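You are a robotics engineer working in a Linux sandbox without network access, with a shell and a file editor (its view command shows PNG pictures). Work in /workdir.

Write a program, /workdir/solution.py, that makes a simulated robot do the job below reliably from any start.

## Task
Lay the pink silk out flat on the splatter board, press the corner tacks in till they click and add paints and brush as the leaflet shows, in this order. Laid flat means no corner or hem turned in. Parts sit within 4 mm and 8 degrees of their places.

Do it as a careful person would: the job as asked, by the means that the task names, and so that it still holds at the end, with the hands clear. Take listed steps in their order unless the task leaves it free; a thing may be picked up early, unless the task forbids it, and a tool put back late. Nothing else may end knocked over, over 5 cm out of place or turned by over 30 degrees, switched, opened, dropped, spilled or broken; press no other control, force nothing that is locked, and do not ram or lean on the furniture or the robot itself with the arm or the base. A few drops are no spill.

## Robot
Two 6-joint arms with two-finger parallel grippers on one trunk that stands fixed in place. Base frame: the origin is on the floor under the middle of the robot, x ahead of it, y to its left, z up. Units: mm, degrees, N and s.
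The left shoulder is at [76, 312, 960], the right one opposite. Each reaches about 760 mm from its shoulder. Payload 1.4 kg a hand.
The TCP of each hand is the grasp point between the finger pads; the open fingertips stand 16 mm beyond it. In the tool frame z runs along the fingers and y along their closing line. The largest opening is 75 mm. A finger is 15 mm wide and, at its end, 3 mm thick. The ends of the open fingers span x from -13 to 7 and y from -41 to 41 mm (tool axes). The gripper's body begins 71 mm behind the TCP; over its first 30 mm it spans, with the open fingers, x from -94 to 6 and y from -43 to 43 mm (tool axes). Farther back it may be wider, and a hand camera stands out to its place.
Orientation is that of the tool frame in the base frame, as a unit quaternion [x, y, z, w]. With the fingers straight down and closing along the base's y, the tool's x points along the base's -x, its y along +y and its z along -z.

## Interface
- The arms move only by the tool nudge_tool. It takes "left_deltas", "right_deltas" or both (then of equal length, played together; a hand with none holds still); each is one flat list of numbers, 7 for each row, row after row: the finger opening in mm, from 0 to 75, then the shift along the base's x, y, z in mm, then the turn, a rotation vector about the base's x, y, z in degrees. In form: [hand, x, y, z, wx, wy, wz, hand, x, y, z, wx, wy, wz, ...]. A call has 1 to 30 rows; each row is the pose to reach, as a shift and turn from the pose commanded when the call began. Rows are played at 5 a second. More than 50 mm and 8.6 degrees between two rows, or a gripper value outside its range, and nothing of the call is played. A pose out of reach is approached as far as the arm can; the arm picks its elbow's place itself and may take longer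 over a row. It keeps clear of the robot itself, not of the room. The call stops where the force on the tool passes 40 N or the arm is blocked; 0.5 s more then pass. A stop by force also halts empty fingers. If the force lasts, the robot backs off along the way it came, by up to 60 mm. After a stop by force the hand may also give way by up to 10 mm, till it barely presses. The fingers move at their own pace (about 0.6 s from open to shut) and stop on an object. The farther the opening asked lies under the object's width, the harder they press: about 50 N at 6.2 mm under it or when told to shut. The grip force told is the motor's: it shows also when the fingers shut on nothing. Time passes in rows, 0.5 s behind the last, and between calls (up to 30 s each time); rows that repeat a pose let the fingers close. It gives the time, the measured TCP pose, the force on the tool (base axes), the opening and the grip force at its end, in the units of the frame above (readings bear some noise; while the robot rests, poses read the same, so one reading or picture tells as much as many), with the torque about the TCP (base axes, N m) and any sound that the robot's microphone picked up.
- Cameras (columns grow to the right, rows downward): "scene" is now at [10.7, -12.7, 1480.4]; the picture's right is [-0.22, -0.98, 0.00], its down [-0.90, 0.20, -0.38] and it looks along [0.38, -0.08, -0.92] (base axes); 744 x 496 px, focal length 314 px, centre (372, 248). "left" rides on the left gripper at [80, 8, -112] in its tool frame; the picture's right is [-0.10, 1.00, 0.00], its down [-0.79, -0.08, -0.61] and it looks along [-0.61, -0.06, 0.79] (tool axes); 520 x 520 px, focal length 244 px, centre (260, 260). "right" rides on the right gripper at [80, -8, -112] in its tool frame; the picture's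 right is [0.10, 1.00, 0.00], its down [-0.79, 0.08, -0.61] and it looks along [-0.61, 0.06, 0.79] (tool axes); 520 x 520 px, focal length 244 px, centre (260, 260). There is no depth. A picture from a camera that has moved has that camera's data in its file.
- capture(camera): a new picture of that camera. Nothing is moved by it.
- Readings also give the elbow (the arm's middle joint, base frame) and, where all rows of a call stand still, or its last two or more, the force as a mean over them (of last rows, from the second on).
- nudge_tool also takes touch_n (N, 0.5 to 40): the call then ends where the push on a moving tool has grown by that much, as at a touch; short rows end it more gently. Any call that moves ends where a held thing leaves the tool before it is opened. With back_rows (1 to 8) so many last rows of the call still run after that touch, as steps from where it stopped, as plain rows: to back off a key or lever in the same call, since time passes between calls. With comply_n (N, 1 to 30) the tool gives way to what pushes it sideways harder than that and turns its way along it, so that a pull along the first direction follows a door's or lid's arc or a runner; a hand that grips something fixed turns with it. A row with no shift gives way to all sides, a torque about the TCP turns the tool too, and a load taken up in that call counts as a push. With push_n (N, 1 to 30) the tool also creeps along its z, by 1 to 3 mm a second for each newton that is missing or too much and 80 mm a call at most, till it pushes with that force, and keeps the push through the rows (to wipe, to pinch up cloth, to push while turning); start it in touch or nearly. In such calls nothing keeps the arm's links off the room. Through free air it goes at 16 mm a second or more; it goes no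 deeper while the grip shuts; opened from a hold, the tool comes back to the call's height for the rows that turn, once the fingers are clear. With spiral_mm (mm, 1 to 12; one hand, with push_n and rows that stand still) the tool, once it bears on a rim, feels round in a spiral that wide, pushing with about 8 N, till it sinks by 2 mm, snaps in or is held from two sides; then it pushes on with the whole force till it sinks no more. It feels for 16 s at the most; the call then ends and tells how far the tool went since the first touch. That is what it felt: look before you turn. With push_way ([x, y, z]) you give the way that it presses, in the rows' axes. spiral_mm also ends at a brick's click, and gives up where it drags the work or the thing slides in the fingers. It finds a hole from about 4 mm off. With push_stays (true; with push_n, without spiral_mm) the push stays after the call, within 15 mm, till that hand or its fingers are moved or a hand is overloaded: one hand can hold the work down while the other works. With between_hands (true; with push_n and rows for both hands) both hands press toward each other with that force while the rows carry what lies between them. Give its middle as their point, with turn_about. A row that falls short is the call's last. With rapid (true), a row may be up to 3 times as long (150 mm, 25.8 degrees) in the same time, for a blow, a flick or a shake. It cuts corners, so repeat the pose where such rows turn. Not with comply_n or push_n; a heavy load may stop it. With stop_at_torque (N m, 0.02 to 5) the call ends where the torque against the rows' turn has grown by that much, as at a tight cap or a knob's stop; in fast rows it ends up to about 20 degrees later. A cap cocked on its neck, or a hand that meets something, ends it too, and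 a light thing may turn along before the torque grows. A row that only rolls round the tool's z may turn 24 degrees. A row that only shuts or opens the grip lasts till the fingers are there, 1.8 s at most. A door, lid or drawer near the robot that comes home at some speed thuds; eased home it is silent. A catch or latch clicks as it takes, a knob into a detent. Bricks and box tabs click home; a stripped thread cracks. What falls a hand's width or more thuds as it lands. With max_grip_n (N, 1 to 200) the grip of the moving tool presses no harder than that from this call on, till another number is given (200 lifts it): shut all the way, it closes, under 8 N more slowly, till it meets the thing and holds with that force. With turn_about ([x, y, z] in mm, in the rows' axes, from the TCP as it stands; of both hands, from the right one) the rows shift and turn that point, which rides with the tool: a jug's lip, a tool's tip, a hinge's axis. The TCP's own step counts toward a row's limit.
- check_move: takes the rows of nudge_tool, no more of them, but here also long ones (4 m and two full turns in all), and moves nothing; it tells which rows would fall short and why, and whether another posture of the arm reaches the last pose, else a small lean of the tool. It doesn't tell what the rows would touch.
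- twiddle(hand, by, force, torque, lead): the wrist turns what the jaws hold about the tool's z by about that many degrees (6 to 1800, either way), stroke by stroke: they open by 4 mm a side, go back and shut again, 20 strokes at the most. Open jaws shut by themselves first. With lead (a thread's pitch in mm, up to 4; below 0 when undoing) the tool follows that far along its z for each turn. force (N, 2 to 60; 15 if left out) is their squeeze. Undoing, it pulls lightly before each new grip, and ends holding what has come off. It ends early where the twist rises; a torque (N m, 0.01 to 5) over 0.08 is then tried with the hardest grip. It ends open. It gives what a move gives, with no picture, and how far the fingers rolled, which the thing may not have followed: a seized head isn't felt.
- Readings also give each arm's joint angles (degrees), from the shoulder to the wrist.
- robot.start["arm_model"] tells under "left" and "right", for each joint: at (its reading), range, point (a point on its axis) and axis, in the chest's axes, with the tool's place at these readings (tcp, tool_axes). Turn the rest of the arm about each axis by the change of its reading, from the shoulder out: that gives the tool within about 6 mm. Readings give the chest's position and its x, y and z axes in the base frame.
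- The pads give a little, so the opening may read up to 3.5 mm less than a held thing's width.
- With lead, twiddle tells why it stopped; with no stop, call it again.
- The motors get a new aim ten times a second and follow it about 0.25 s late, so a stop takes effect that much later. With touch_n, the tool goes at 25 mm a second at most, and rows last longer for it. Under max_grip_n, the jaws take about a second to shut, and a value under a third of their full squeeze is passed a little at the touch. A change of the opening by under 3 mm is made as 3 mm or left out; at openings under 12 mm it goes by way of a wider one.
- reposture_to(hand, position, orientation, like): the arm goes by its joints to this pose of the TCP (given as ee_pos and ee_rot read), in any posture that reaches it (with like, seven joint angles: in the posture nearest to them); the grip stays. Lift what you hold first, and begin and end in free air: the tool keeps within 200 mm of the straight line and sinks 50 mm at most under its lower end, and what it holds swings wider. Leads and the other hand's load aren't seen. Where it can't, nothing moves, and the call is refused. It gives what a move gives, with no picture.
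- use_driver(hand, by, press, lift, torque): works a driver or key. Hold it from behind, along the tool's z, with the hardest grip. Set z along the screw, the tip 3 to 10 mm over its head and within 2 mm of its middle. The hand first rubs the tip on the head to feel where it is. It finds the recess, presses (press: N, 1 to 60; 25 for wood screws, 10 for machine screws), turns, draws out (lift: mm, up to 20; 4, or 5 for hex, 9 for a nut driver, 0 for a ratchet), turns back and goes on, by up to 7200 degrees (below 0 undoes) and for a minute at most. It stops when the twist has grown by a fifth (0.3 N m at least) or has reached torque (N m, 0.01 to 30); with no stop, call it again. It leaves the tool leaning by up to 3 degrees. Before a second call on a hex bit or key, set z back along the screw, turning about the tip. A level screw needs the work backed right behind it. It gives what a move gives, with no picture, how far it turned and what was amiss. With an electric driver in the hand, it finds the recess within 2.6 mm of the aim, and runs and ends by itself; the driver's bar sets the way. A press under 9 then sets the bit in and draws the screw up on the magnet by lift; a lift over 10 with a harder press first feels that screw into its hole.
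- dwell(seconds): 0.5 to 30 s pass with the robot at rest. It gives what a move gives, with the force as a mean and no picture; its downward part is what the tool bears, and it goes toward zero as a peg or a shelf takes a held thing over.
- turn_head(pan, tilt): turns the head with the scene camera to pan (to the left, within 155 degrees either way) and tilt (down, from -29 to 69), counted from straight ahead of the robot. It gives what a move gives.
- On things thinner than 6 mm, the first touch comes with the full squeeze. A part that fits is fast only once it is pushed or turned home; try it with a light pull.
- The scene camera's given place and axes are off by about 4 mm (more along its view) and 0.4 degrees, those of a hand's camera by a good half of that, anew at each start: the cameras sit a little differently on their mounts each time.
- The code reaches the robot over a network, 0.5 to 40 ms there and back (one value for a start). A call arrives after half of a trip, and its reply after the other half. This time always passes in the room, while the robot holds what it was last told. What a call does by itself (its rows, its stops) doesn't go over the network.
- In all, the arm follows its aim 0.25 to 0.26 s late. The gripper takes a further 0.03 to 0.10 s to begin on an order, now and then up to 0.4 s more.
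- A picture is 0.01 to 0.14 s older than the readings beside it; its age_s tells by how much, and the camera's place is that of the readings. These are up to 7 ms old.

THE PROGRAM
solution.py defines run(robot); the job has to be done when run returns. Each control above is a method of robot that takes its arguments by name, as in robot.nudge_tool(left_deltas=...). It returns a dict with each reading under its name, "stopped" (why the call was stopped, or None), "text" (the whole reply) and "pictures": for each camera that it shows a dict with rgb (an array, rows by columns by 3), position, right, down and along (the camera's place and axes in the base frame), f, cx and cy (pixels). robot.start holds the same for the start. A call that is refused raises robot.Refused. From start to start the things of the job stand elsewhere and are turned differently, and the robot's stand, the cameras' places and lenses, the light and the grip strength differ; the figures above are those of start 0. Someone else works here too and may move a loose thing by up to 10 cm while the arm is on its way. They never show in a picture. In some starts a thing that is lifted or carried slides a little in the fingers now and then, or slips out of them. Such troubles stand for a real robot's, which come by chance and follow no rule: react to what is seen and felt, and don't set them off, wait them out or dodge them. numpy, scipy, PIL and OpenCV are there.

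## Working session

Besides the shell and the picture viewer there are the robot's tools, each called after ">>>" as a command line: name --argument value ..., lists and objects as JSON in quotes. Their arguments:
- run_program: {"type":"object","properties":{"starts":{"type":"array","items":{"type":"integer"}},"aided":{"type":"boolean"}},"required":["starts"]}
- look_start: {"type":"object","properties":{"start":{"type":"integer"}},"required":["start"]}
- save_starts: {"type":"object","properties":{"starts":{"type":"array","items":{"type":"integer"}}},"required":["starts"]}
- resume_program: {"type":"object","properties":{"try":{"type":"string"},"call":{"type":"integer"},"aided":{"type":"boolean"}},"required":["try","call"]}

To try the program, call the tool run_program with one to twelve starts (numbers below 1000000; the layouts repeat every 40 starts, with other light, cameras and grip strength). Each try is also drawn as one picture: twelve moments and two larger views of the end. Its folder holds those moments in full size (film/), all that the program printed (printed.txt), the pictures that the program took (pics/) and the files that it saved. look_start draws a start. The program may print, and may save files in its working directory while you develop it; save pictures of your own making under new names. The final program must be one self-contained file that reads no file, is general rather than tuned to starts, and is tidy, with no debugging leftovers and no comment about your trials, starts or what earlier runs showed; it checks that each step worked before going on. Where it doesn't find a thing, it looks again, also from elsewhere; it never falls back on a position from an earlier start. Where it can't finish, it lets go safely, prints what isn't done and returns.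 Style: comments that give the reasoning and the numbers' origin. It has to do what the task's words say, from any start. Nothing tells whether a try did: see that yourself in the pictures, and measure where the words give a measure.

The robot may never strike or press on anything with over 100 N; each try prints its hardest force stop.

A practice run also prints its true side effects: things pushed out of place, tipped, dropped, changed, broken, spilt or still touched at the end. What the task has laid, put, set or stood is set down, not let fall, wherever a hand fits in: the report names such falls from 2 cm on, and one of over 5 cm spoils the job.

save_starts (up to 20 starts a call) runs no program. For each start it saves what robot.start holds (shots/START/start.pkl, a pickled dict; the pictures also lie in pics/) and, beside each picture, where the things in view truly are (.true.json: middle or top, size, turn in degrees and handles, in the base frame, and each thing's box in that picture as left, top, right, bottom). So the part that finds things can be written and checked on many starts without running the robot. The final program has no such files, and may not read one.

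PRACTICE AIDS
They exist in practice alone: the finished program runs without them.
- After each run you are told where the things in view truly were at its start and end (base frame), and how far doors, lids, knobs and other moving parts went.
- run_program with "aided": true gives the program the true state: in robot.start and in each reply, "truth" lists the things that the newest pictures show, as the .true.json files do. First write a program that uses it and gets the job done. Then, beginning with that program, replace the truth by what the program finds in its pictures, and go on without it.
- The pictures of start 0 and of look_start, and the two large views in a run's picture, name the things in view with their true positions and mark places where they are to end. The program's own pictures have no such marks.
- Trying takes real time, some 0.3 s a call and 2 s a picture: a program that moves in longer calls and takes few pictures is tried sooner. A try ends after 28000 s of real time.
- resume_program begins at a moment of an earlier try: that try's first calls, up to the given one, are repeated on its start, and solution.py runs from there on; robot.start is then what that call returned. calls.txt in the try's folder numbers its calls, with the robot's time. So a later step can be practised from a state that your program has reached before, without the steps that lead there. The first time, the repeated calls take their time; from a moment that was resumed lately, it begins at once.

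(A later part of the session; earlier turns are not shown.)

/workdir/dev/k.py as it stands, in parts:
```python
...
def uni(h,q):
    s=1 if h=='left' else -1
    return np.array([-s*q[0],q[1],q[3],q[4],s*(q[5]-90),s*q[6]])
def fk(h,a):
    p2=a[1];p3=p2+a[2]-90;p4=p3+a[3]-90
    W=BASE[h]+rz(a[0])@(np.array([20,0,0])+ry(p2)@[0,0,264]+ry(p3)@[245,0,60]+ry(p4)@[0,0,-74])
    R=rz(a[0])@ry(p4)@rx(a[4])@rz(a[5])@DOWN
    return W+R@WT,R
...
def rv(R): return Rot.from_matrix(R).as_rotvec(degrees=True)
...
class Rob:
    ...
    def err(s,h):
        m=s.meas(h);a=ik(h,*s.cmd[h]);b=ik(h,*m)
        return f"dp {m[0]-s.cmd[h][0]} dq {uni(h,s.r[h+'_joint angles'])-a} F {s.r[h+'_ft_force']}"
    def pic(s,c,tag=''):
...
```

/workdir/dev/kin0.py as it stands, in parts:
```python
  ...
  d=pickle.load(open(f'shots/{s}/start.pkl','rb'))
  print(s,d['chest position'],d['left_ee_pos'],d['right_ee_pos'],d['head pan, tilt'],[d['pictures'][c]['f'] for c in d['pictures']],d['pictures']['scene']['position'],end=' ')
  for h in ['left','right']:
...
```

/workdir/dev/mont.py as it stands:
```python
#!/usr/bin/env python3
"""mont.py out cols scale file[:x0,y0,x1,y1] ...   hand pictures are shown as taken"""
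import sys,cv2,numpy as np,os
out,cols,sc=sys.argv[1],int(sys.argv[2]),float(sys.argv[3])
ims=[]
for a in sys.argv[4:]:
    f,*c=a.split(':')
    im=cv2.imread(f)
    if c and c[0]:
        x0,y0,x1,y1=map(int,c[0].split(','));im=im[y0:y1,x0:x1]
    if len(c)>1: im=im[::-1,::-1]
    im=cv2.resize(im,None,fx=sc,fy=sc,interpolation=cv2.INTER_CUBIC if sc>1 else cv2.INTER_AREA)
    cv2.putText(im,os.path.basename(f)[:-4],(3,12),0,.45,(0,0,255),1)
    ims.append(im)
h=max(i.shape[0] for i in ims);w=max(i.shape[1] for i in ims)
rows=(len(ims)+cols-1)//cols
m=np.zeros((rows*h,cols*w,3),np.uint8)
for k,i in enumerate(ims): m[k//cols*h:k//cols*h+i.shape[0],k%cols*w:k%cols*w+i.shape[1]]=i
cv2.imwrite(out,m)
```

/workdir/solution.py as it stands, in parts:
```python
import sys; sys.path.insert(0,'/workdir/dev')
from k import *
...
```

>>> run_program --starts '[2,13,35]' --aided true

```text
start 2: the program ran to its end; ended at 202 s after 194 calls; force stops 0; side effects: none; picture: runs/005_start2/film.png
truly, at the start (base frame, mm): pink silk middle [363.0, -291.0, 757.0], its own corners [[389.0, -229.0, 740.0], [402.0, -359.0, 740.0], [293.0, -391.0, 740.0], [297.0, -178.0, 742.0]], 43% lying open; splatter board top [400.0, 10.0, 760.0], turned -90.0 degrees; red paint pot middle [411.0, 333.0, 760.0], turned -120.0 degrees; blue paint pot middle [641.0, 296.0, 760.0], turned -111.0 degrees; black paint pot middle [390.0, 406.0, 760.0], turned -69.0 degrees; yellow paint pot middle [543.0, 326.0, 760.0], turned 109.0 degrees; white splatter brush middle [499.0, 483.0, 754.0], turned -96.0 degrees; silk tack middle [400.0, 263.0, 757.0], turned 143.0 degrees; silk tack middle [301.0, 270.0, 759.0], turned -179.0 degrees; silk tack middle [232.0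, 375.0, 764.0], turned -30.0 degrees; silk tack middle [320.0, 472.0, 759.0], turned 61.0 degrees; tack block middle [290.0, 355.0, 749.0], turned -90.0 degrees; brush rest middle [494.0, 484.0, 747.0], turned -96.0 degrees
truly, at the end (base frame, mm): pink silk middle [363.0, -291.0, 757.0], its own corners [[389.0, -229.0, 740.0], [402.0, -359.0, 740.0], [293.0, -391.0, 740.0], [297.0, -178.0, 742.0]], 43% lying open; splatter board top [400.0, 10.0, 760.0], turned -90.0 degrees; red paint pot middle [411.0, 333.0, 760.0], turned -120.0 degrees; blue paint pot middle [641.0, 296.0, 760.0], turned -111.0 degrees; black paint pot middle [390.0, 406.0, 760.0], turned -69.0 degrees; yellow paint pot middle [543.0, 326.0, 760.0], turned 109.0 degrees; white splatter brush middle [499.0, 483.0, 754.0], turned -96.0 degrees; silk tack middle [400.0, 263.0, 757.0], turned 143.0 degrees; silk tack middle [301.0, 270.0, 759.0], turned -179.0 degrees; silk tack middle [232.0, 375.0, 764.0], turned -30.0 degrees; silk tack middle [320.0, 472.0, 759.0], turned 61.0 degrees; tack block middle [290.0, 355.0, 749.0], turned -90.0 degrees; brush rest middle [494.0, 484.0, 747.0], turned -96.0 degrees
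0.0
0 0.0
75 74.8
step [331.5 150.  900. ] [329.1 149.3 896.6] dp [-2.4 -0.7 -3.4] dq [-0.22  0.36  0.37 -0.26 -0.23 -0.42] F [-0.6, -0.1, -0.3]
step [333. 150. 900.] [331.4 149.2 898.3] dp [-1.6 -0.8 -1.7] dq [-0.14  0.09  0.31 -0.31 -0.31 -0.4 ] F [-0.2, -0.4, 0.3]
step [334.5 150.  900. ] [333.5 149.5 899.7] dp [-1.  -0.5 -0.3] dq [-0.07 -0.18  0.34 -0.26 -0.19 -0.28] F [-1.3, 0.2, -1.0]
step [336. 150. 900.] [334.7 150.1 900.5] dp [-1.3  0.1  0.5] dq [ 0.01 -0.46  0.48 -0.21 -0.17 -0.16] F [-1.2, 1.0, 0.6]
step [337.5 150.  900. ] [336.3 149.  900.4] dp [-1.2 -1.   0.4] dq [-0.21 -0.44  0.41 -0.27 -0.15 -0.04] F [-1.2, -0.1, -0.1]
step [336. 150. 900.] [336.3 149.  900.5] dp [ 0.3 -1.   0.5] dq [-0.09 -0.16  0.08 -0.21 -0.17 -0.16] F [-0.9, 0.0, 0.8]
step [334.5 150.  900. ] [336.1 148.5 900.7] dp [ 1.6 -1.5  0.7] dq [ 0.03  0.12 -0.26 -0.16 -0.19 -0.28] F [1.0, -0.6, -0.6]
step [333. 150. 900.] [335.2 149.3 900. ] dp [ 2.2 -0.7  0. ] dq [ 0.16  0.29 -0.39 -0.11 -0.21 -0.4 ] F [2.1, -1.1, 0.8]
step [331.5 150.  900. ] [332.8 149.5 898.5] dp [ 1.3 -0.5 -1.5] dq [ 0.08  0.56 -0.33 -0.06 -0.23 -0.42] F [1.8, -1.0, 0.3]
step [330. 150. 900.] [330.5 150.6 897.7] dp [ 0.5  0.6 -2.3] dq [ 0.2   0.64 -0.16 -0.02 -0.25 -0.54] F [1.6, -0.3, -0.7]
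step [328.5 150.  900. ] [329.1 150.8 897.5] dp [ 0.6  0.8 -2.5] dq [ 0.23  0.71 -0.29  0.03 -0.27 -0.57] F [1.1, -0.4, 0.2]
step [327. 150. 900.] [327.8 151.1 897.9] dp [ 0.8  1.1 -2.1] dq [ 0.36  0.69 -0.31  0.17 -0.28 -0.69] F [0.8, 0.0, -0.2]
step [325.5 150.  900. ] [326.3 150.7 898.3] dp [ 0.8  0.7 -1.7] dq [ 0.28  0.66 -0.34  0.21 -0.3  -0.62] F [1.9, -0.3, -0.1]
step [324. 150. 900.] [324.2 150.6 898.6] dp [ 0.2  0.6 -1.4] dq [ 0.21  0.53 -0.26  0.15 -0.32 -0.55] F [1.9, -0.5, 0.2]
step [322.5 150.  900. ] [322.8 150.6 897.7] dp [ 0.3  0.6 -2.3] dq [ 0.24  0.71 -0.28  0.19 -0.34 -0.57] F [1.3, -0.2, 0.5]
step [324. 150. 900.] [322.9 150.9 897.6] dp [-1.1  0.9 -2.4] dq [ 0.21  0.43  0.04  0.15 -0.32 -0.45] F [0.4, -0.2, 0.3]
step [325.5 150.  900. ] [323.  151.4 897.6] dp [-2.5  1.4 -2.4] dq [ 0.08  0.16  0.46  0.01 -0.3  -0.32] F [-0.5, 0.1, -0.5]
step [327. 150. 900.] [323.5 151.8 897.8] dp [-3.5  1.8 -2.2] dq [ 0.06 -0.11  0.69 -0.03 -0.28 -0.29] F [0.1, 0.2, -0.3]
step [328.5 150.  900. ] [324.6 151.2 898.4] dp [-3.9  1.2 -1.6] dq [ 0.03 -0.39  0.81 -0.07 -0.27 -0.17] F [-0.5, 0.0, -0.7]
step [330. 150. 900.] [326.8 150.2 899.8] dp [-3.2  0.2 -0.2] dq [-0.1  -0.56  0.74 -0.12 -0.25 -0.04] F [-0.7, 0.5, -0.3]

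start 13: the program ran to its end; ended at 215 s after 194 calls; force stops 0; side effects: none; picture: runs/005_start13/film.png
truly, at the start (base frame, mm): pink silk middle [413.0, -391.0, 757.0], its own corners [[439.0, -329.0, 740.0], [452.0, -459.0, 740.0], [343.0, -491.0, 740.0], [347.0, -278.0, 742.0]], 43% lying open; splatter board top [450.0, -90.0, 760.0], turned -90.0 degrees; red paint pot middle [629.0, 389.0, 760.0], turned 115.0 degrees; blue paint pot middle [337.0, 375.0, 760.0], turned -75.0 degrees; black paint pot middle [624.0, 319.0, 760.0], turned -168.0 degrees; yellow paint pot middle [608.0, 252.0, 760.0], turned -87.0 degrees; white splatter brush middle [475.0, 410.0, 754.0], turned -97.0 degrees; silk tack middle [537.0, 179.0, 759.0], turned 47.0 degrees; silk tack middle [273.0, 196.0, 756.0], turned 134.0 degrees; silk tack middle [346.0, 164.0, 757.0], turned 48.0 degrees; silk tack middle [410.0, 305.0, 756.0], turned -136.0 degrees; brush rest middle [469.0, 411.0, 747.0], turned -97.0 degrees; tack block middle [340.0, 255.0, 749.0], turned -90.0 degrees
truly, at the end (base frame, mm): pink silk middle [413.0, -391.0, 757.0], its own corners [[439.0, -329.0, 740.0], [452.0, -459.0, 740.0], [343.0, -491.0, 740.0], [347.0, -278.0, 742.0]], 43% lying open; splatter board top [450.0, -90.0, 760.0], turned -90.0 degrees; red paint pot middle [629.0, 389.0, 760.0], turned 115.0 degrees; blue paint pot middle [337.0, 375.0, 760.0], turned -75.0 degrees; black paint pot middle [624.0, 319.0, 760.0], turned -168.0 degrees; yellow paint pot middle [608.0, 252.0, 760.0], turned -87.0 degrees; white splatter brush middle [475.0, 410.0, 754.0], turned -97.0 degrees; silk tack middle [537.0, 179.0, 759.0], turned 47.0 degrees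; silk tack middle [273.0, 196.0, 756.0], turned 134.0 degrees; silk tack middle [346.0, 164.0, 757.0], turned 48.0 degrees; silk tack middle [410.0, 305.0, 756.0], turned -136.0 degrees; brush rest middle [469.0, 411.0, 747.0], turned -97.0 degrees; tack block middle [340.0, 255.0, 749.0], turned -90.0 degrees
 0.0
75 74.7
step [331.5 150.  900. ] [331.  148.9 898.5] dp [-0.5 -1.1 -1.5] dq [-0.12  0.06  0.17 -0.36 -0.23 -0.02] F [0.3, -0.9, -0.5]
step [333. 150. 900.] [331.4 149.3 898.5] dp [-1.6 -0.7 -1.5] dq [-0.14 -0.21  0.51 -0.41 -0.21  0.1 ] F [-1.1, -0.1, -0.2]
step [334.5 150.  900. ] [331.8 150.  898.6] dp [-2.7  0.  -1.4] dq [-0.17 -0.38  0.84 -0.46 -0.19  0.12] F [-0.3, 0.1, -0.6]
step [336. 150. 900.] [333.6 149.9 899.8] dp [-2.4 -0.1 -0.2] dq [-0.09 -0.66  0.88 -0.51 -0.17  0.24] F [-1.3, 1.0, -1.4]
step [337.5 150.  900. ] [336.1 149.3 900.3] dp [-1.4 -0.7  0.3] dq [-0.11 -0.64  0.61 -0.47 -0.15  0.26] F [-1.3, 1.0, -0.4]
step [336. 150. 900.] [335.9 149.3 900.4] dp [-0.1 -0.7  0.4] dq [-0.09 -0.36  0.38 -0.41 -0.17  0.14] F [-1.2, -0.2, 0.8]
step [334.5 150.  900. ] [335.6 148.9 900.4] dp [ 1.1 -1.1  0.4] dq [-0.07 -0.08  0.04 -0.36 -0.19  0.02] F [-0.5, -0.9, -0.5]
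step [333. 150. 900.] [333.8 148.6 899.1] dp [ 0.8 -1.4 -0.9] dq [-0.04  0.19  0.01 -0.31 -0.21  0.  ] F [2.7, -0.6, -0.8]
step [331.5 150.  900. ] [333.3 148.9 898.7] dp [ 1.8 -1.1 -1.3] dq [ 0.08  0.46 -0.23 -0.26 -0.23 -0.12] F [0.7, -0.6, 0.3]
step [330. 150. 900.] [331.  149.8 897.9] dp [ 1.  -0.2 -2.1] dq [ 0.1   0.54 -0.16 -0.22 -0.25 -0.14] F [1.0, -0.2, -0.6]
step [328.5 150.  900. ] [330.2 150.  898.3] dp [ 1.7  0.  -1.7] dq [ 0.23  0.51 -0.19 -0.17 -0.27 -0.17] F [1.3, -1.2, 0.4]
step [327. 150. 900.] [327.6 150.6 897.3] dp [ 0.6  0.6 -2.7] dq [ 0.26  0.49 -0.01 -0.23 -0.28 -0.19] F [1.7, -0.7, 0.1]
step [325.5 150.  900. ] [326.1 150.  897.9] dp [ 0.6  0.  -2.1] dq [ 0.18  0.56 -0.14 -0.19 -0.3  -0.12] F [1.8, -1.1, 0.4]
step [324. 150. 900.] [325.6 149.8 898.3] dp [ 1.6 -0.2 -1.7] dq [ 0.21  0.53 -0.26 -0.15 -0.32 -0.15] F [1.9, -0.7, -0.1]
step [322.5 150.  900. ] [324.2 149.5 898.6] dp [ 1.7 -0.5 -1.4] dq [ 0.24  0.51 -0.28 -0.11 -0.34 -0.17] F [1.0, -0.7, -0.6]
step [324. 150. 900.] [324.3 149.6 898.5] dp [ 0.3 -0.4 -1.5] dq [ 0.11  0.23  0.04 -0.15 -0.32 -0.05] F [0.8, -0.8, -0.6]
step [325.5 150.  900. ] [324.2 150.4 898.6] dp [-1.3  0.4 -1.4] dq [ 0.08  0.06  0.36 -0.19 -0.3   0.08] F [-0.1, -0.5, 0.0]
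step [327. 150. 900.] [324.2 150.4 898.6] dp [-2.8  0.4 -1.4] dq [-0.04 -0.21  0.69 -0.23 -0.28  0.21] F [-0.2, 0.0, -0.7]
step [328.5 150.  900. ] [325.4 150.6 898.8] dp [-3.1  0.6 -1.2] dq [ 0.03 -0.49  0.81 -0.27 -0.27  0.23] F [-1.8, 1.1, 0.4]
step [330. 150. 900.] [326.6 149.9 899.6] dp [-3.4 -0.1 -0.4] dq [-0.2  -0.66  0.94 -0.32 -0.25  0.36] F [-1.4, 0.5, -0.1]

start 35: the program ran to its end; ended at 214 s after 194 calls; force stops 0; side effects: none; picture: runs/005_start35/film.png
truly, at the start (base frame, mm): pink silk middle [313.0, -341.0, 757.0], its own corners [[339.0, -279.0, 740.0], [352.0, -409.0, 740.0], [243.0, -441.0, 740.0], [247.0, -228.0, 742.0]], 43% lying open; splatter board top [350.0, -40.0, 760.0], turned -90.0 degrees; red paint pot middle [375.0, 296.0, 760.0], turned 99.0 degrees; blue paint pot middle [524.0, 359.0, 760.0], turned -112.0 degrees; black paint pot middle [180.0, 433.0, 760.0], turned 143.0 degrees; yellow paint pot middle [461.0, 272.0, 760.0], turned -41.0 degrees; white splatter brush middle [432.0, 416.0, 754.0], turned -95.0 degrees; silk tack middle [332.0, 221.0, 759.0], turned -142.0 degrees; silk tack middle [335.0, 365.0, 759.0], turned 1.0 degrees; silk tack middle [184.0, 204.0, 758.0], turned -93.0 degrees; silk tack middle [258.0, 429.0, 759.0], turned -44.0 degrees; tack block middle [240.0, 305.0, 749.0], turned -90.0 degrees; brush rest middle [426.0, 417.0, 747.0], turned -95.0 degrees
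truly, at the end (base frame, mm): pink silk middle [313.0, -341.0, 757.0], its own corners [[339.0, -279.0, 740.0], [352.0, -409.0, 740.0], [243.0, -441.0, 740.0], [247.0, -228.0, 742.0]], 43% lying open; splatter board top [350.0, -40.0, 760.0], turned -90.0 degrees; red paint pot middle [375.0, 296.0, 760.0], turned 99.0 degrees; blue paint pot middle [524.0, 359.0, 760.0], turned -112.0 degrees; black paint pot middle [180.0, 433.0, 760.0], turned 143.0 degrees; yellow paint pot middle [461.0, 272.0, 760.0], turned -41.0 degrees; white splatter brush middle [432.0, 416.0, 754.0], turned -95.0 degrees; silk tack middle [332.0, 221.0, 759.0], turned -142.0 degrees; silk tack middle [335.0, 365.0, 759.0], turned 1.0 degrees; silk tack middle [184.0, 204.0, 758.0], turned -93.0 degrees; silk tack middle [258.0, 429.0, 759.0], turned -44.0 degrees; tack block middle [240.0, 305.0, 749.0], turned -90.0 degrees; brush rest middle [426.0, 417.0, 747.0], turned -95.0 degrees
 19.9
0 0.0
75 75.0
step [331.5 150.  900. ] [328.  151.7 894.6] dp [-3.5  1.7 -5.4] dq [-0.12  0.16  1.07 -0.46  0.07  0.18] F [0.2, 0.3, -0.2]
step [333. 150. 900.] [328.4 152.1 894.7] dp [-4.6  2.1 -5.3] dq [-0.14 -0.01  1.41 -0.51  0.09  0.2 ] F [-1.5, -0.3, -0.5]
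step [334.5 150.  900. ] [328.6 152.2 894.8] dp [-5.9  2.2 -5.2] dq [-0.27 -0.28  1.64 -0.56  0.11  0.22] F [-0.4, 0.0, -0.1]
step [336. 150. 900.] [330.1 151.5 896. ] dp [-5.9  1.5 -4. ] dq [-0.39 -0.56  1.68 -0.61  0.13  0.34] F [-0.9, 0.2, -0.9]
step [337.5 150.  900. ] [331.7 151.3 897. ] dp [-5.8  1.3 -3. ] dq [-0.31 -0.84  1.71 -0.67  0.15  0.26] F [-1.8, 1.0, 0.0]
step [336. 150. 900.] [331.8 151.3 897. ] dp [-4.2  1.3 -3. ] dq [-0.19 -0.56  1.38 -0.61  0.13  0.14] F [-0.4, 0.7, 0.0]
step [334.5 150.  900. ] [331.6 151.  897.1] dp [-2.9  1.  -2.9] dq [-0.17 -0.28  1.14 -0.66  0.11  0.02] F [1.4, -1.6, 0.1]
step [333. 150. 900.] [331.2 150.6 897.1] dp [-1.8  0.6 -2.9] dq [-0.14 -0.11  0.81 -0.51  0.19 -0.1 ] F [0.6, -0.1, -0.1]
step [331.5 150.  900. ] [330.1 150.7 896.5] dp [-1.4  0.7 -3.5] dq [-0.12  0.16  0.57 -0.46  0.17 -0.12] F [2.1, -0.7, -0.1]
step [330. 150. 900.] [328.  151.5 895.1] dp [-2.   1.5 -4.9] dq [ 0.    0.44  0.64 -0.42  0.15 -0.24] F [2.3, 0.6, -0.8]
step [328.5 150.  900. ] [326.3 152.6 895.5] dp [-2.2  2.6 -4.5] dq [ 0.13  0.21  0.81 -0.37  0.13 -0.37] F [2.0, -1.1, -0.1]
step [327. 150. 900.] [325.2 152.1 895.6] dp [-1.8  2.1 -4.4] dq [ 0.06  0.29  0.69 -0.33  0.12 -0.39] F [2.0, -0.8, 0.4]
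step [325.5 150.  900. ] [323.5 152.1 896.5] dp [-2.   2.1 -3.5] dq [ 0.08  0.16  0.66 -0.29  0.1  -0.42] F [1.4, -1.0, 0.3]
step [324. 150. 900.] [321.5 152.4 895.6] dp [-2.5  2.4 -4.4] dq [ 0.11  0.23  0.74 -0.25  0.08 -0.45] F [1.4, -0.1, 0.3]
step [322.5 150.  900. ] [320.3 152.  896.4] dp [-2.2  2.  -3.6] dq [ 0.04  0.21  0.62 -0.21  0.06 -0.37] F [1.4, -0.4, -0.6]
step [324. 150. 900.] [320.5 152.3 896.3] dp [-3.5  2.3 -3.7] dq [ 0.01 -0.07  0.94 -0.25  0.08 -0.25] F [0.3, -2.0, 0.3]
step [325.5 150.  900. ] [320.6 152.5 896.3] dp [-4.9  2.5 -3.7] dq [-0.12 -0.34  1.26 -0.29  0.1  -0.12] F [0.2, 0.3, -1.0]
step [327. 150. 900.] [320.7 152.8 896.3] dp [-6.3  2.8 -3.7] dq [-0.14 -0.61  1.59 -0.33  0.12  0.01] F [-2.3, 0.0, -1.2]
step [328.5 150.  900. ] [322.1 152.1 897.3] dp [-6.4  2.1 -2.7] dq [-0.27 -0.79  1.61 -0.37  0.13  0.13] F [-0.1, 0.8, 0.7]
step [330. 150. 900.] [324.1 151.8 897.7] dp [-5.9  1.8 -2.3] dq [-0.3  -0.86  1.54 -0.42  0.15  0.16] F [-1.0, 0.6, -0.5]
```

```bash
cd /workdir; grep -v step runs/005_start35/printed.txt | head -30 | cut -c1-140; ls -la --time-style=full-iso runs/005_start*/{solution.py,film.png} | cut -c30-; P=runs/005_start13/pics; dev/mont.py v/a.png 4 0.75 $(ls $P/*right.png | sed -n '2,9p;22,25p') 
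```

```text
board [350. -40. 760.]
right [263.43 122.67 892.33] dp [ 0.37 -3.17  2.87] dq [-0.35 -0.83  0.67 -0.01  0.49  0.21] F [-0.6, -2.3, 0.2]
   dwell dp [ 0.17 -2.97  2.87] dq [-0.35 -0.83  0.67 -0.01  0.49  0.21] F [-0.8, -1.4, -0.2]
right [290.42  96.   890.31] dp [-1.22 -1.3   2.99] dq [ 0.13 -0.99  0.88 -0.32 -0.35 -0.19] F [0.3, -0.4, -0.3]
   dwell dp [-1.02 -1.3   2.89] dq [ 0.13 -0.89  0.88 -0.32 -0.35 -0.19] F [-0.6, -1.4, -0.4]
right [279.86 -66.13 948.07] dp [ 0.54  3.13 -1.97] dq [ 0.26  0.68 -0.43 -0.14 -0.01 -0.42] F [1.4, 0.8, -0.1]
   dwell dp [ 0.44  2.93 -1.97] dq [ 0.16  0.58 -0.43 -0.14 -0.01 -0.42] F [1.0, 0.9, -0.1]
right [ 290.96 -162.33  941.73] dp [ 0.14  1.03 -0.73] dq [ 0.36  0.19  0.04 -0.27 -0.5  -0.69] F [0.9, 0.2, 0.8]
right [354.49 -87.35 925.3 ] dp [-0.19 -1.75  1.1 ] dq [ 0.04 -0.79  0.87 -0.63 -0.62 -0.63] F [-2.4, -1.5, 0.3]
right [241.42  25.09 930.24] dp [ 0.78 -0.69 -1.24] dq [-0.17  0.55 -0.51  0.57  0.24  0.39] F [0.4, 1.2, 0.3]
right [ 290.19 -156.    897.19] dp [3.31 1.2  1.01] dq [ 0.04  0.5  -0.48 -0.34 -0.2  -0.21] F [0.7, 0.6, 0.1]
right [ 282.73 -139.81  878.19] dp [-3.13 -2.69 -1.09] dq [-0.1  -0.48  0.49  0.34  0.25  0.21] F [-1.1, -1.5, 0.2]
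right [272.23 -25.81 898.22] dp [-2.53 -3.79 -0.62] dq [ 0.04 -0.59  0.72  0.35 -0.33  0.17] F [-1.3, -0.5, 0.4]
right [414.67 -82.2  881.67] dp [0.63 1.1  4.23] dq [-0.07 -0.63 -0.02 -0.11  0.22 -0.01] F [1.5, 0.5, 0.7]
right [234.28  14.89 893.12] dp [-0.08 -0.79 -2.62] dq [-0.1   0.29  0.12 -0.1   0.33  0.45] F [0.5, 1.1, 0.1]
right [365.44 -82.33 895.59] dp [-0.64 -1.77  1.11] dq [ 0.04 -0.71  0.78 -0.44 -0.41 -0.37] F [-2.5, -1.3, -1.1]
right [249.13 -50.98 907.67] dp [ 2.37  0.18 -3.07] dq [-0.1   0.55 -0.05 -0.38 -0.26  0.14] F [0.8, 0.4, -0.2]
right [425.91  -5.5  941.77] dp [-1.11 -0.4   2.23] dq [ 0.06 -0.97  1.12 -0.8  -0.14 -0.54] F [-2.1, -0.9, -1.0]
right [370.01  29.66 863.27] dp [1.39 0.74 4.13] dq [-0.07 -0.35 -0.32  0.23  0.1  -0.02] F [1.0, 0.2, -0.3]
right [314.71  79.45 864.9 ] dp [ 0.69 -2.95 -4.7 ] dq [-0.24  0.47  0.29 -0.02 -0.14 -0.15] F [1.5, 1.9, 0.8]
right [346.69  -0.68 923.36] dp [ 0.41  2.48 -2.26] dq [ 0.14  0.66 -0.28 -0.27  0.13  0.24] F [0.9, 1.8, 0.3]
right [303.53  23.76 878.55] dp [-0.43 -0.16  3.75] dq [-0.15 -0.83  0.36 -0.17  0.34 -0.42] F [-0.6, -1.3, -0.3]
right [334.22  10.99 880.35] dp [-0.02 -0.39 -2.95] dq [-0.08  0.67 -0.34  0.37  0.19  0.09] F [0.8, 1.6, -0.8]
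right [444.34 -89.01 913.03] dp [-1.84  1.51  2.17] dq [ 0.25 -0.59  0.48 -0.35  0.22 -0.66] F [-1.1, -1.0, -0.2]
40 40.1
20 19.9
0 0.0
75 74.9
left [324.01 130.7  897.71] dp [-2.91  2.2   0.09] dq [-0.03 -0.36  0.47  0.27  0.25  0.36] F [-1.8, 1.2, -0.8]
   dwell dp [-2.91  2.1   0.19] dq [-0.03 -0.36  0.47  0.27  0.15  0.36] F [-0.9, 1.5, 0.9]
863 1970-01-01 00:00:00.000000000 +0000 runs/005_start13/film.png
650 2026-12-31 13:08:04.824939960 +0000 runs/005_start13/solution.py
803 1970-01-01 00:00:00.000000000 +0000 runs/005_start2/film.png
650 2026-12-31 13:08:04.728406916 +0000 runs/005_start2/solution.py
284 1970-01-01 00:00:00.000000000 +0000 runs/005_start35/film.png
650 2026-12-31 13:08:03.336169609 +0000 runs/005_start35/solution.py
```

View /workdir/v/a.png

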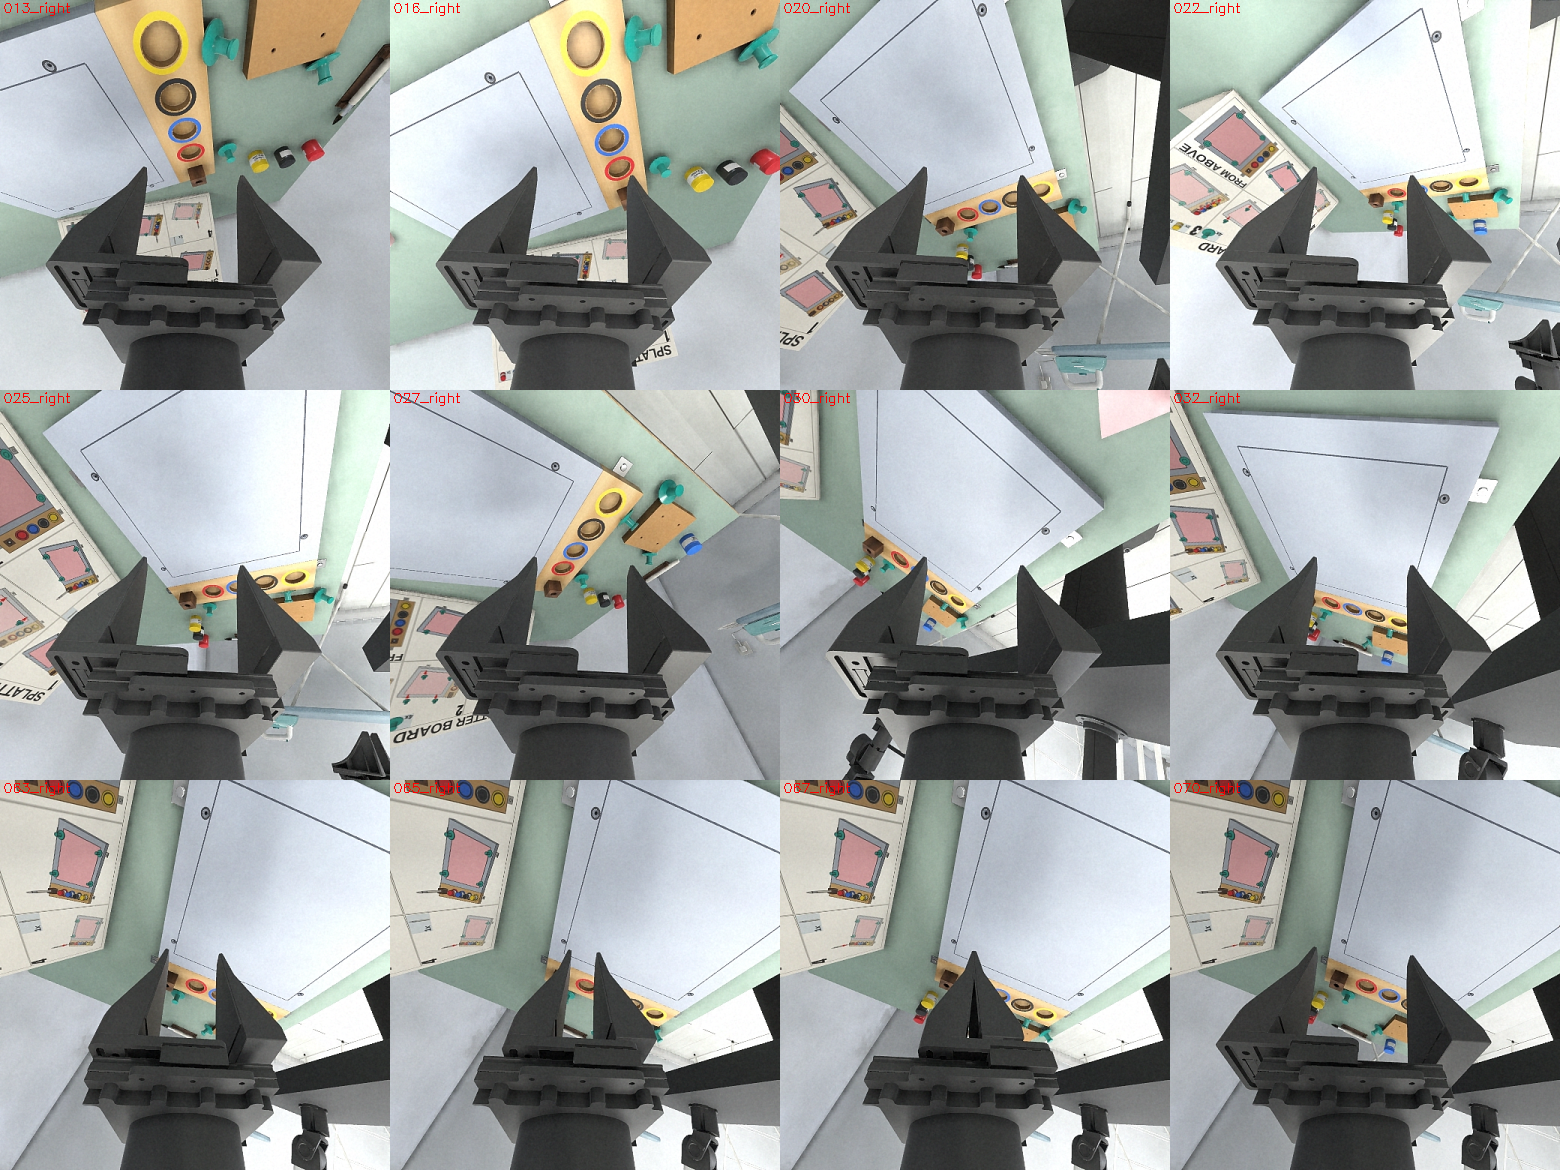

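```bash
cd /workdir; cat > dev/rect.py <<'E'
import sys; sys.path.insert(0,'/workdir/dev')
from k import *
import cv2
def rect(p,c,z,x0,x1,y0,y1,s):
    X,Y=np.meshgrid(np.arange(x1,x0,-s),np.arange(y1,y0,-s),indexing='ij')
    P=np.stack([X+c[0],Y+c[1],0*X+z],-1)-p['position']
    d=P@p['along'];u=P@p['right']/d*p['f']+p['cx']-.5;v=P@p['down']/d*p['f']+p['cy']-.5
    return cv2.remap(p['rgb'],u.astype('f4'),v.astype('f4'),cv2.INTER_CUBIC)
if __name__=='__main__':
    L=pickle.load(open('runs/005_start13/log.pkl','rb'))
    im=np.mean([rect(l['pic'],[450,-90],760,-200,200,-200,260,0.4) for l in L[:3]],0).astype('u1')
    for y in range(-200,260,20): cv2.putText(im,str(y),(int((260-y)/.4)-10,25),0,.4,(0,0,0));cv2.line(im,(int((260-y)/.4),0),(int((260-y)/.4),12),(0,0,0))
    for x in range(-200,200,20): cv2.putText(im,str(x),(14,int((200-x)/.4)+4),0,.4,(0,0,0));cv2.line(im,(0,int((200-x)/.4)),(12,int((200-x)/.4)),(0,0,0))
    cv2.imwrite('v/a.png',im[...,::-1])
    for l in L[3:8]:
        h=l['cam'];p,R=fk(h,uni(h,l['r'][h+'_joint angles']));print(p-l['r'][h+'_ee_pos'],rv(R@Rot.from_quat(l['r'][h+'_ee_rot']).as_matrix().T))
E
python3 dev/rect.py
```

```text
[-0.21  0.26 -0.12] [-0.02 -0.02 -0.08]
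[ 0.13 -0.67 -0.35] [-0.    0.07 -0.05]
[-0.06 -0.19 -0.07] [-0.12  0.03 -0.  ]
[-0.1   0.34  0.17] [ 0.02 -0.02  0.04]
[ 0.11  0.23 -0.23] [-0.02  0.06 -0.01]
```

View /workdir/v/a.png

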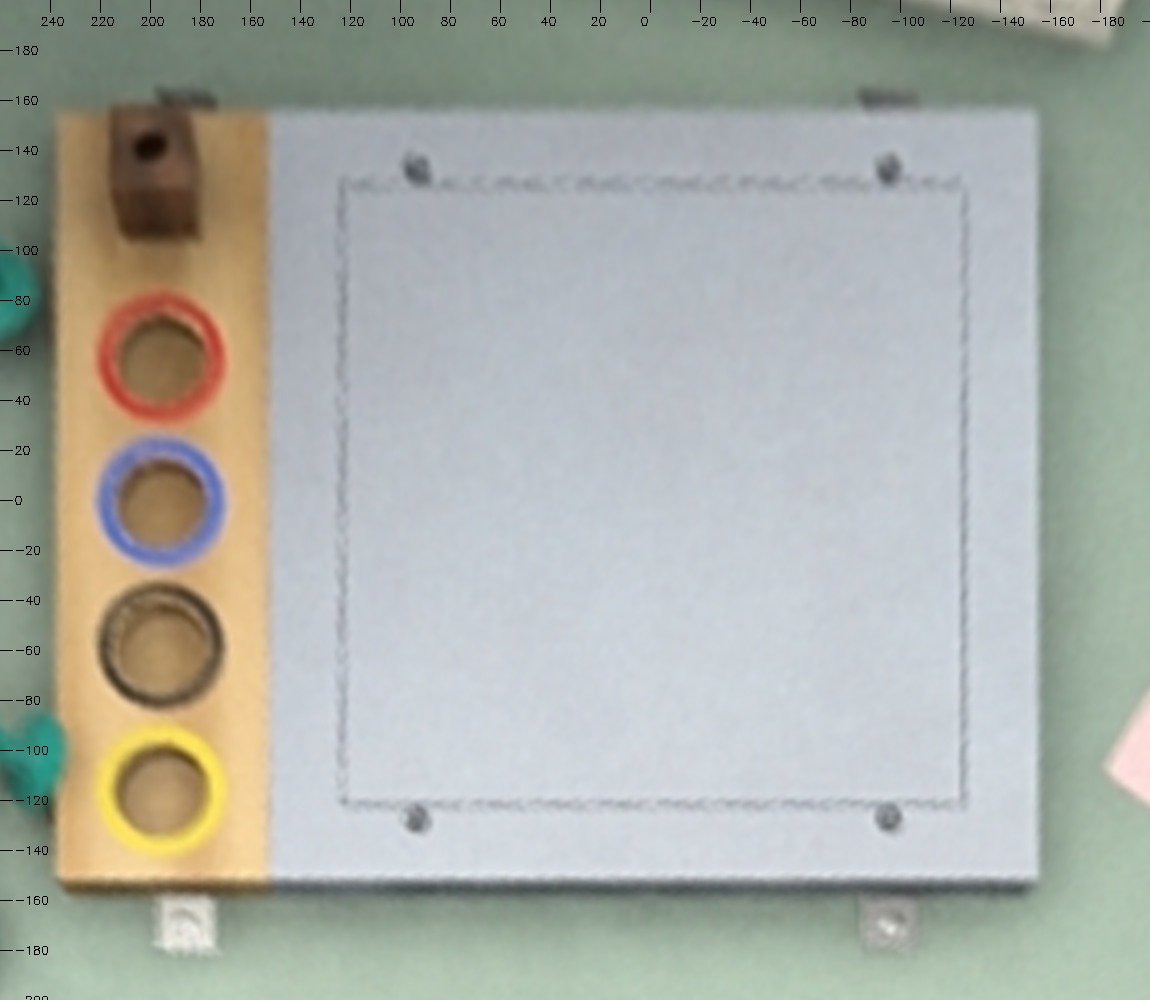

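```bash
cd /workdir; cat > dev/cols.py <<'E'
import sys; sys.path.insert(0,'/workdir/dev')
from k import *
import cv2,json
def px(p,P):
    P=np.array(P)-p['position'];d=P@p['along'];u=P@p['right']/d*p['f']+p['cx'];v=P@p['down']/d*p['f']+p['cy']
    H,W=p['rgb'].shape[:2]
    if not(0<u<W and 0<v<H): return np.zeros(3)
    return p['rgb'][int(v),int(u)]
out=[]
for c in ['scene','right','left']:
  rows=[]
  for s in range(40):
    d=pickle.load(open(f'shots/{s}/start.pkl','rb'));p=d['pictures'][c]
    T={}
    for cc in ['scene','left','right']:
        for x in json.load(open(f'shots/{s}/pics/000_{cc}.true.json'))['things']: T[x['name']]=x
    B=np.array(T['pink silk']['centre'])+[37,301,3]
    pts=[B+[-180,0,-20],B+[-180,-200,-20],B+[-140,130,0],B+[-100,0,0],B+[-90,165,0],B+[-118,174,0],B+[-60,173,0],B+[-3,174,0],B+[55,174,0],B+[-95,-215,-18],B+[-37,-301,10],T['tack block']['centre']]
    pts+=[np.array(T[k+' paint pot']['centre'])+[0,0,20] if k+' paint pot' in T else [0,0,0] for k in ['yellow','black','blue','red']]+[T['silk tack']['centre'],T['white splatter brush']['centre']]
    rows.append([px(p,P) for P in pts])
  rows=np.array(rows);out.append(rows);out.append(np.zeros((40,1,3)))
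  print(c,np.median(rows,0).astype(int).tolist())
im=np.hstack(out).astype('u1')
cv2.imwrite('v/a.png',cv2.resize(im,None,fx=18,fy=14,interpolation=0)[...,::-1])
E
python3 dev/cols.py
```

```text
scene [[144, 166, 158], [161, 183, 174], [186, 195, 213], [173, 182, 198], [217, 186, 145], [227, 198, 103], [149, 127, 100], [140, 137, 163], [193, 132, 110], [242, 209, 215], [221, 181, 186], [167, 130, 88], [181, 158, 34], [42, 42, 45], [50, 94, 180], [172, 43, 51], [35, 109, 100], [169, 167, 165]]
right [[158, 177, 169], [175, 194, 181], [198, 207, 221], [190, 198, 216], [207, 186, 160], [194, 182, 133], [165, 154, 125], [119, 107, 106], [74, 65, 65], [236, 216, 215], [209, 186, 191], [178, 136, 94], [66, 66, 60], [46, 47, 47], [59, 88, 105], [87, 64, 63], [69, 115, 110], [111, 124, 116]]
left [[0, 0, 0], [0, 0, 0], [185, 194, 198], [0, 0, 0], [220, 194, 164], [219, 193, 135], [184, 173, 137], [184, 176, 154], [174, 114, 97], [0, 0, 0], [0, 0, 0], [190, 149, 102], [112, 121, 58], [71, 67, 71], [72, 105, 146], [142, 69, 75], [68, 118, 108], [118, 130, 117]]
```

View /workdir/v/a.png

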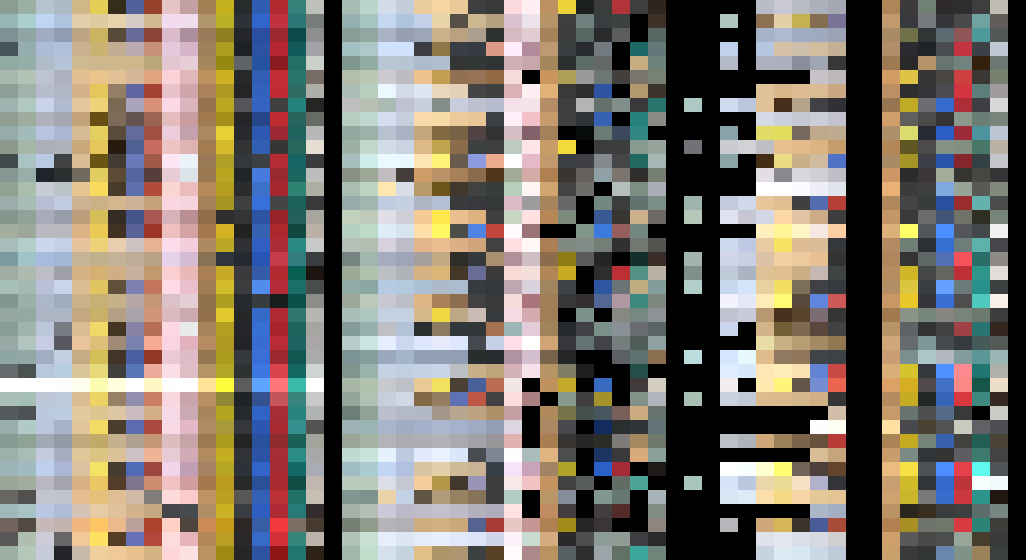

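```bash
cd /workdir; dev/mont.py v/a.png 3 0.7 shots/27/pics/000_{scene,left,right}.png shots/{13,19,34}/pics/000_left.png shots/{11,23,22}/pics/000_scene.png
```

```text
(no output)
```

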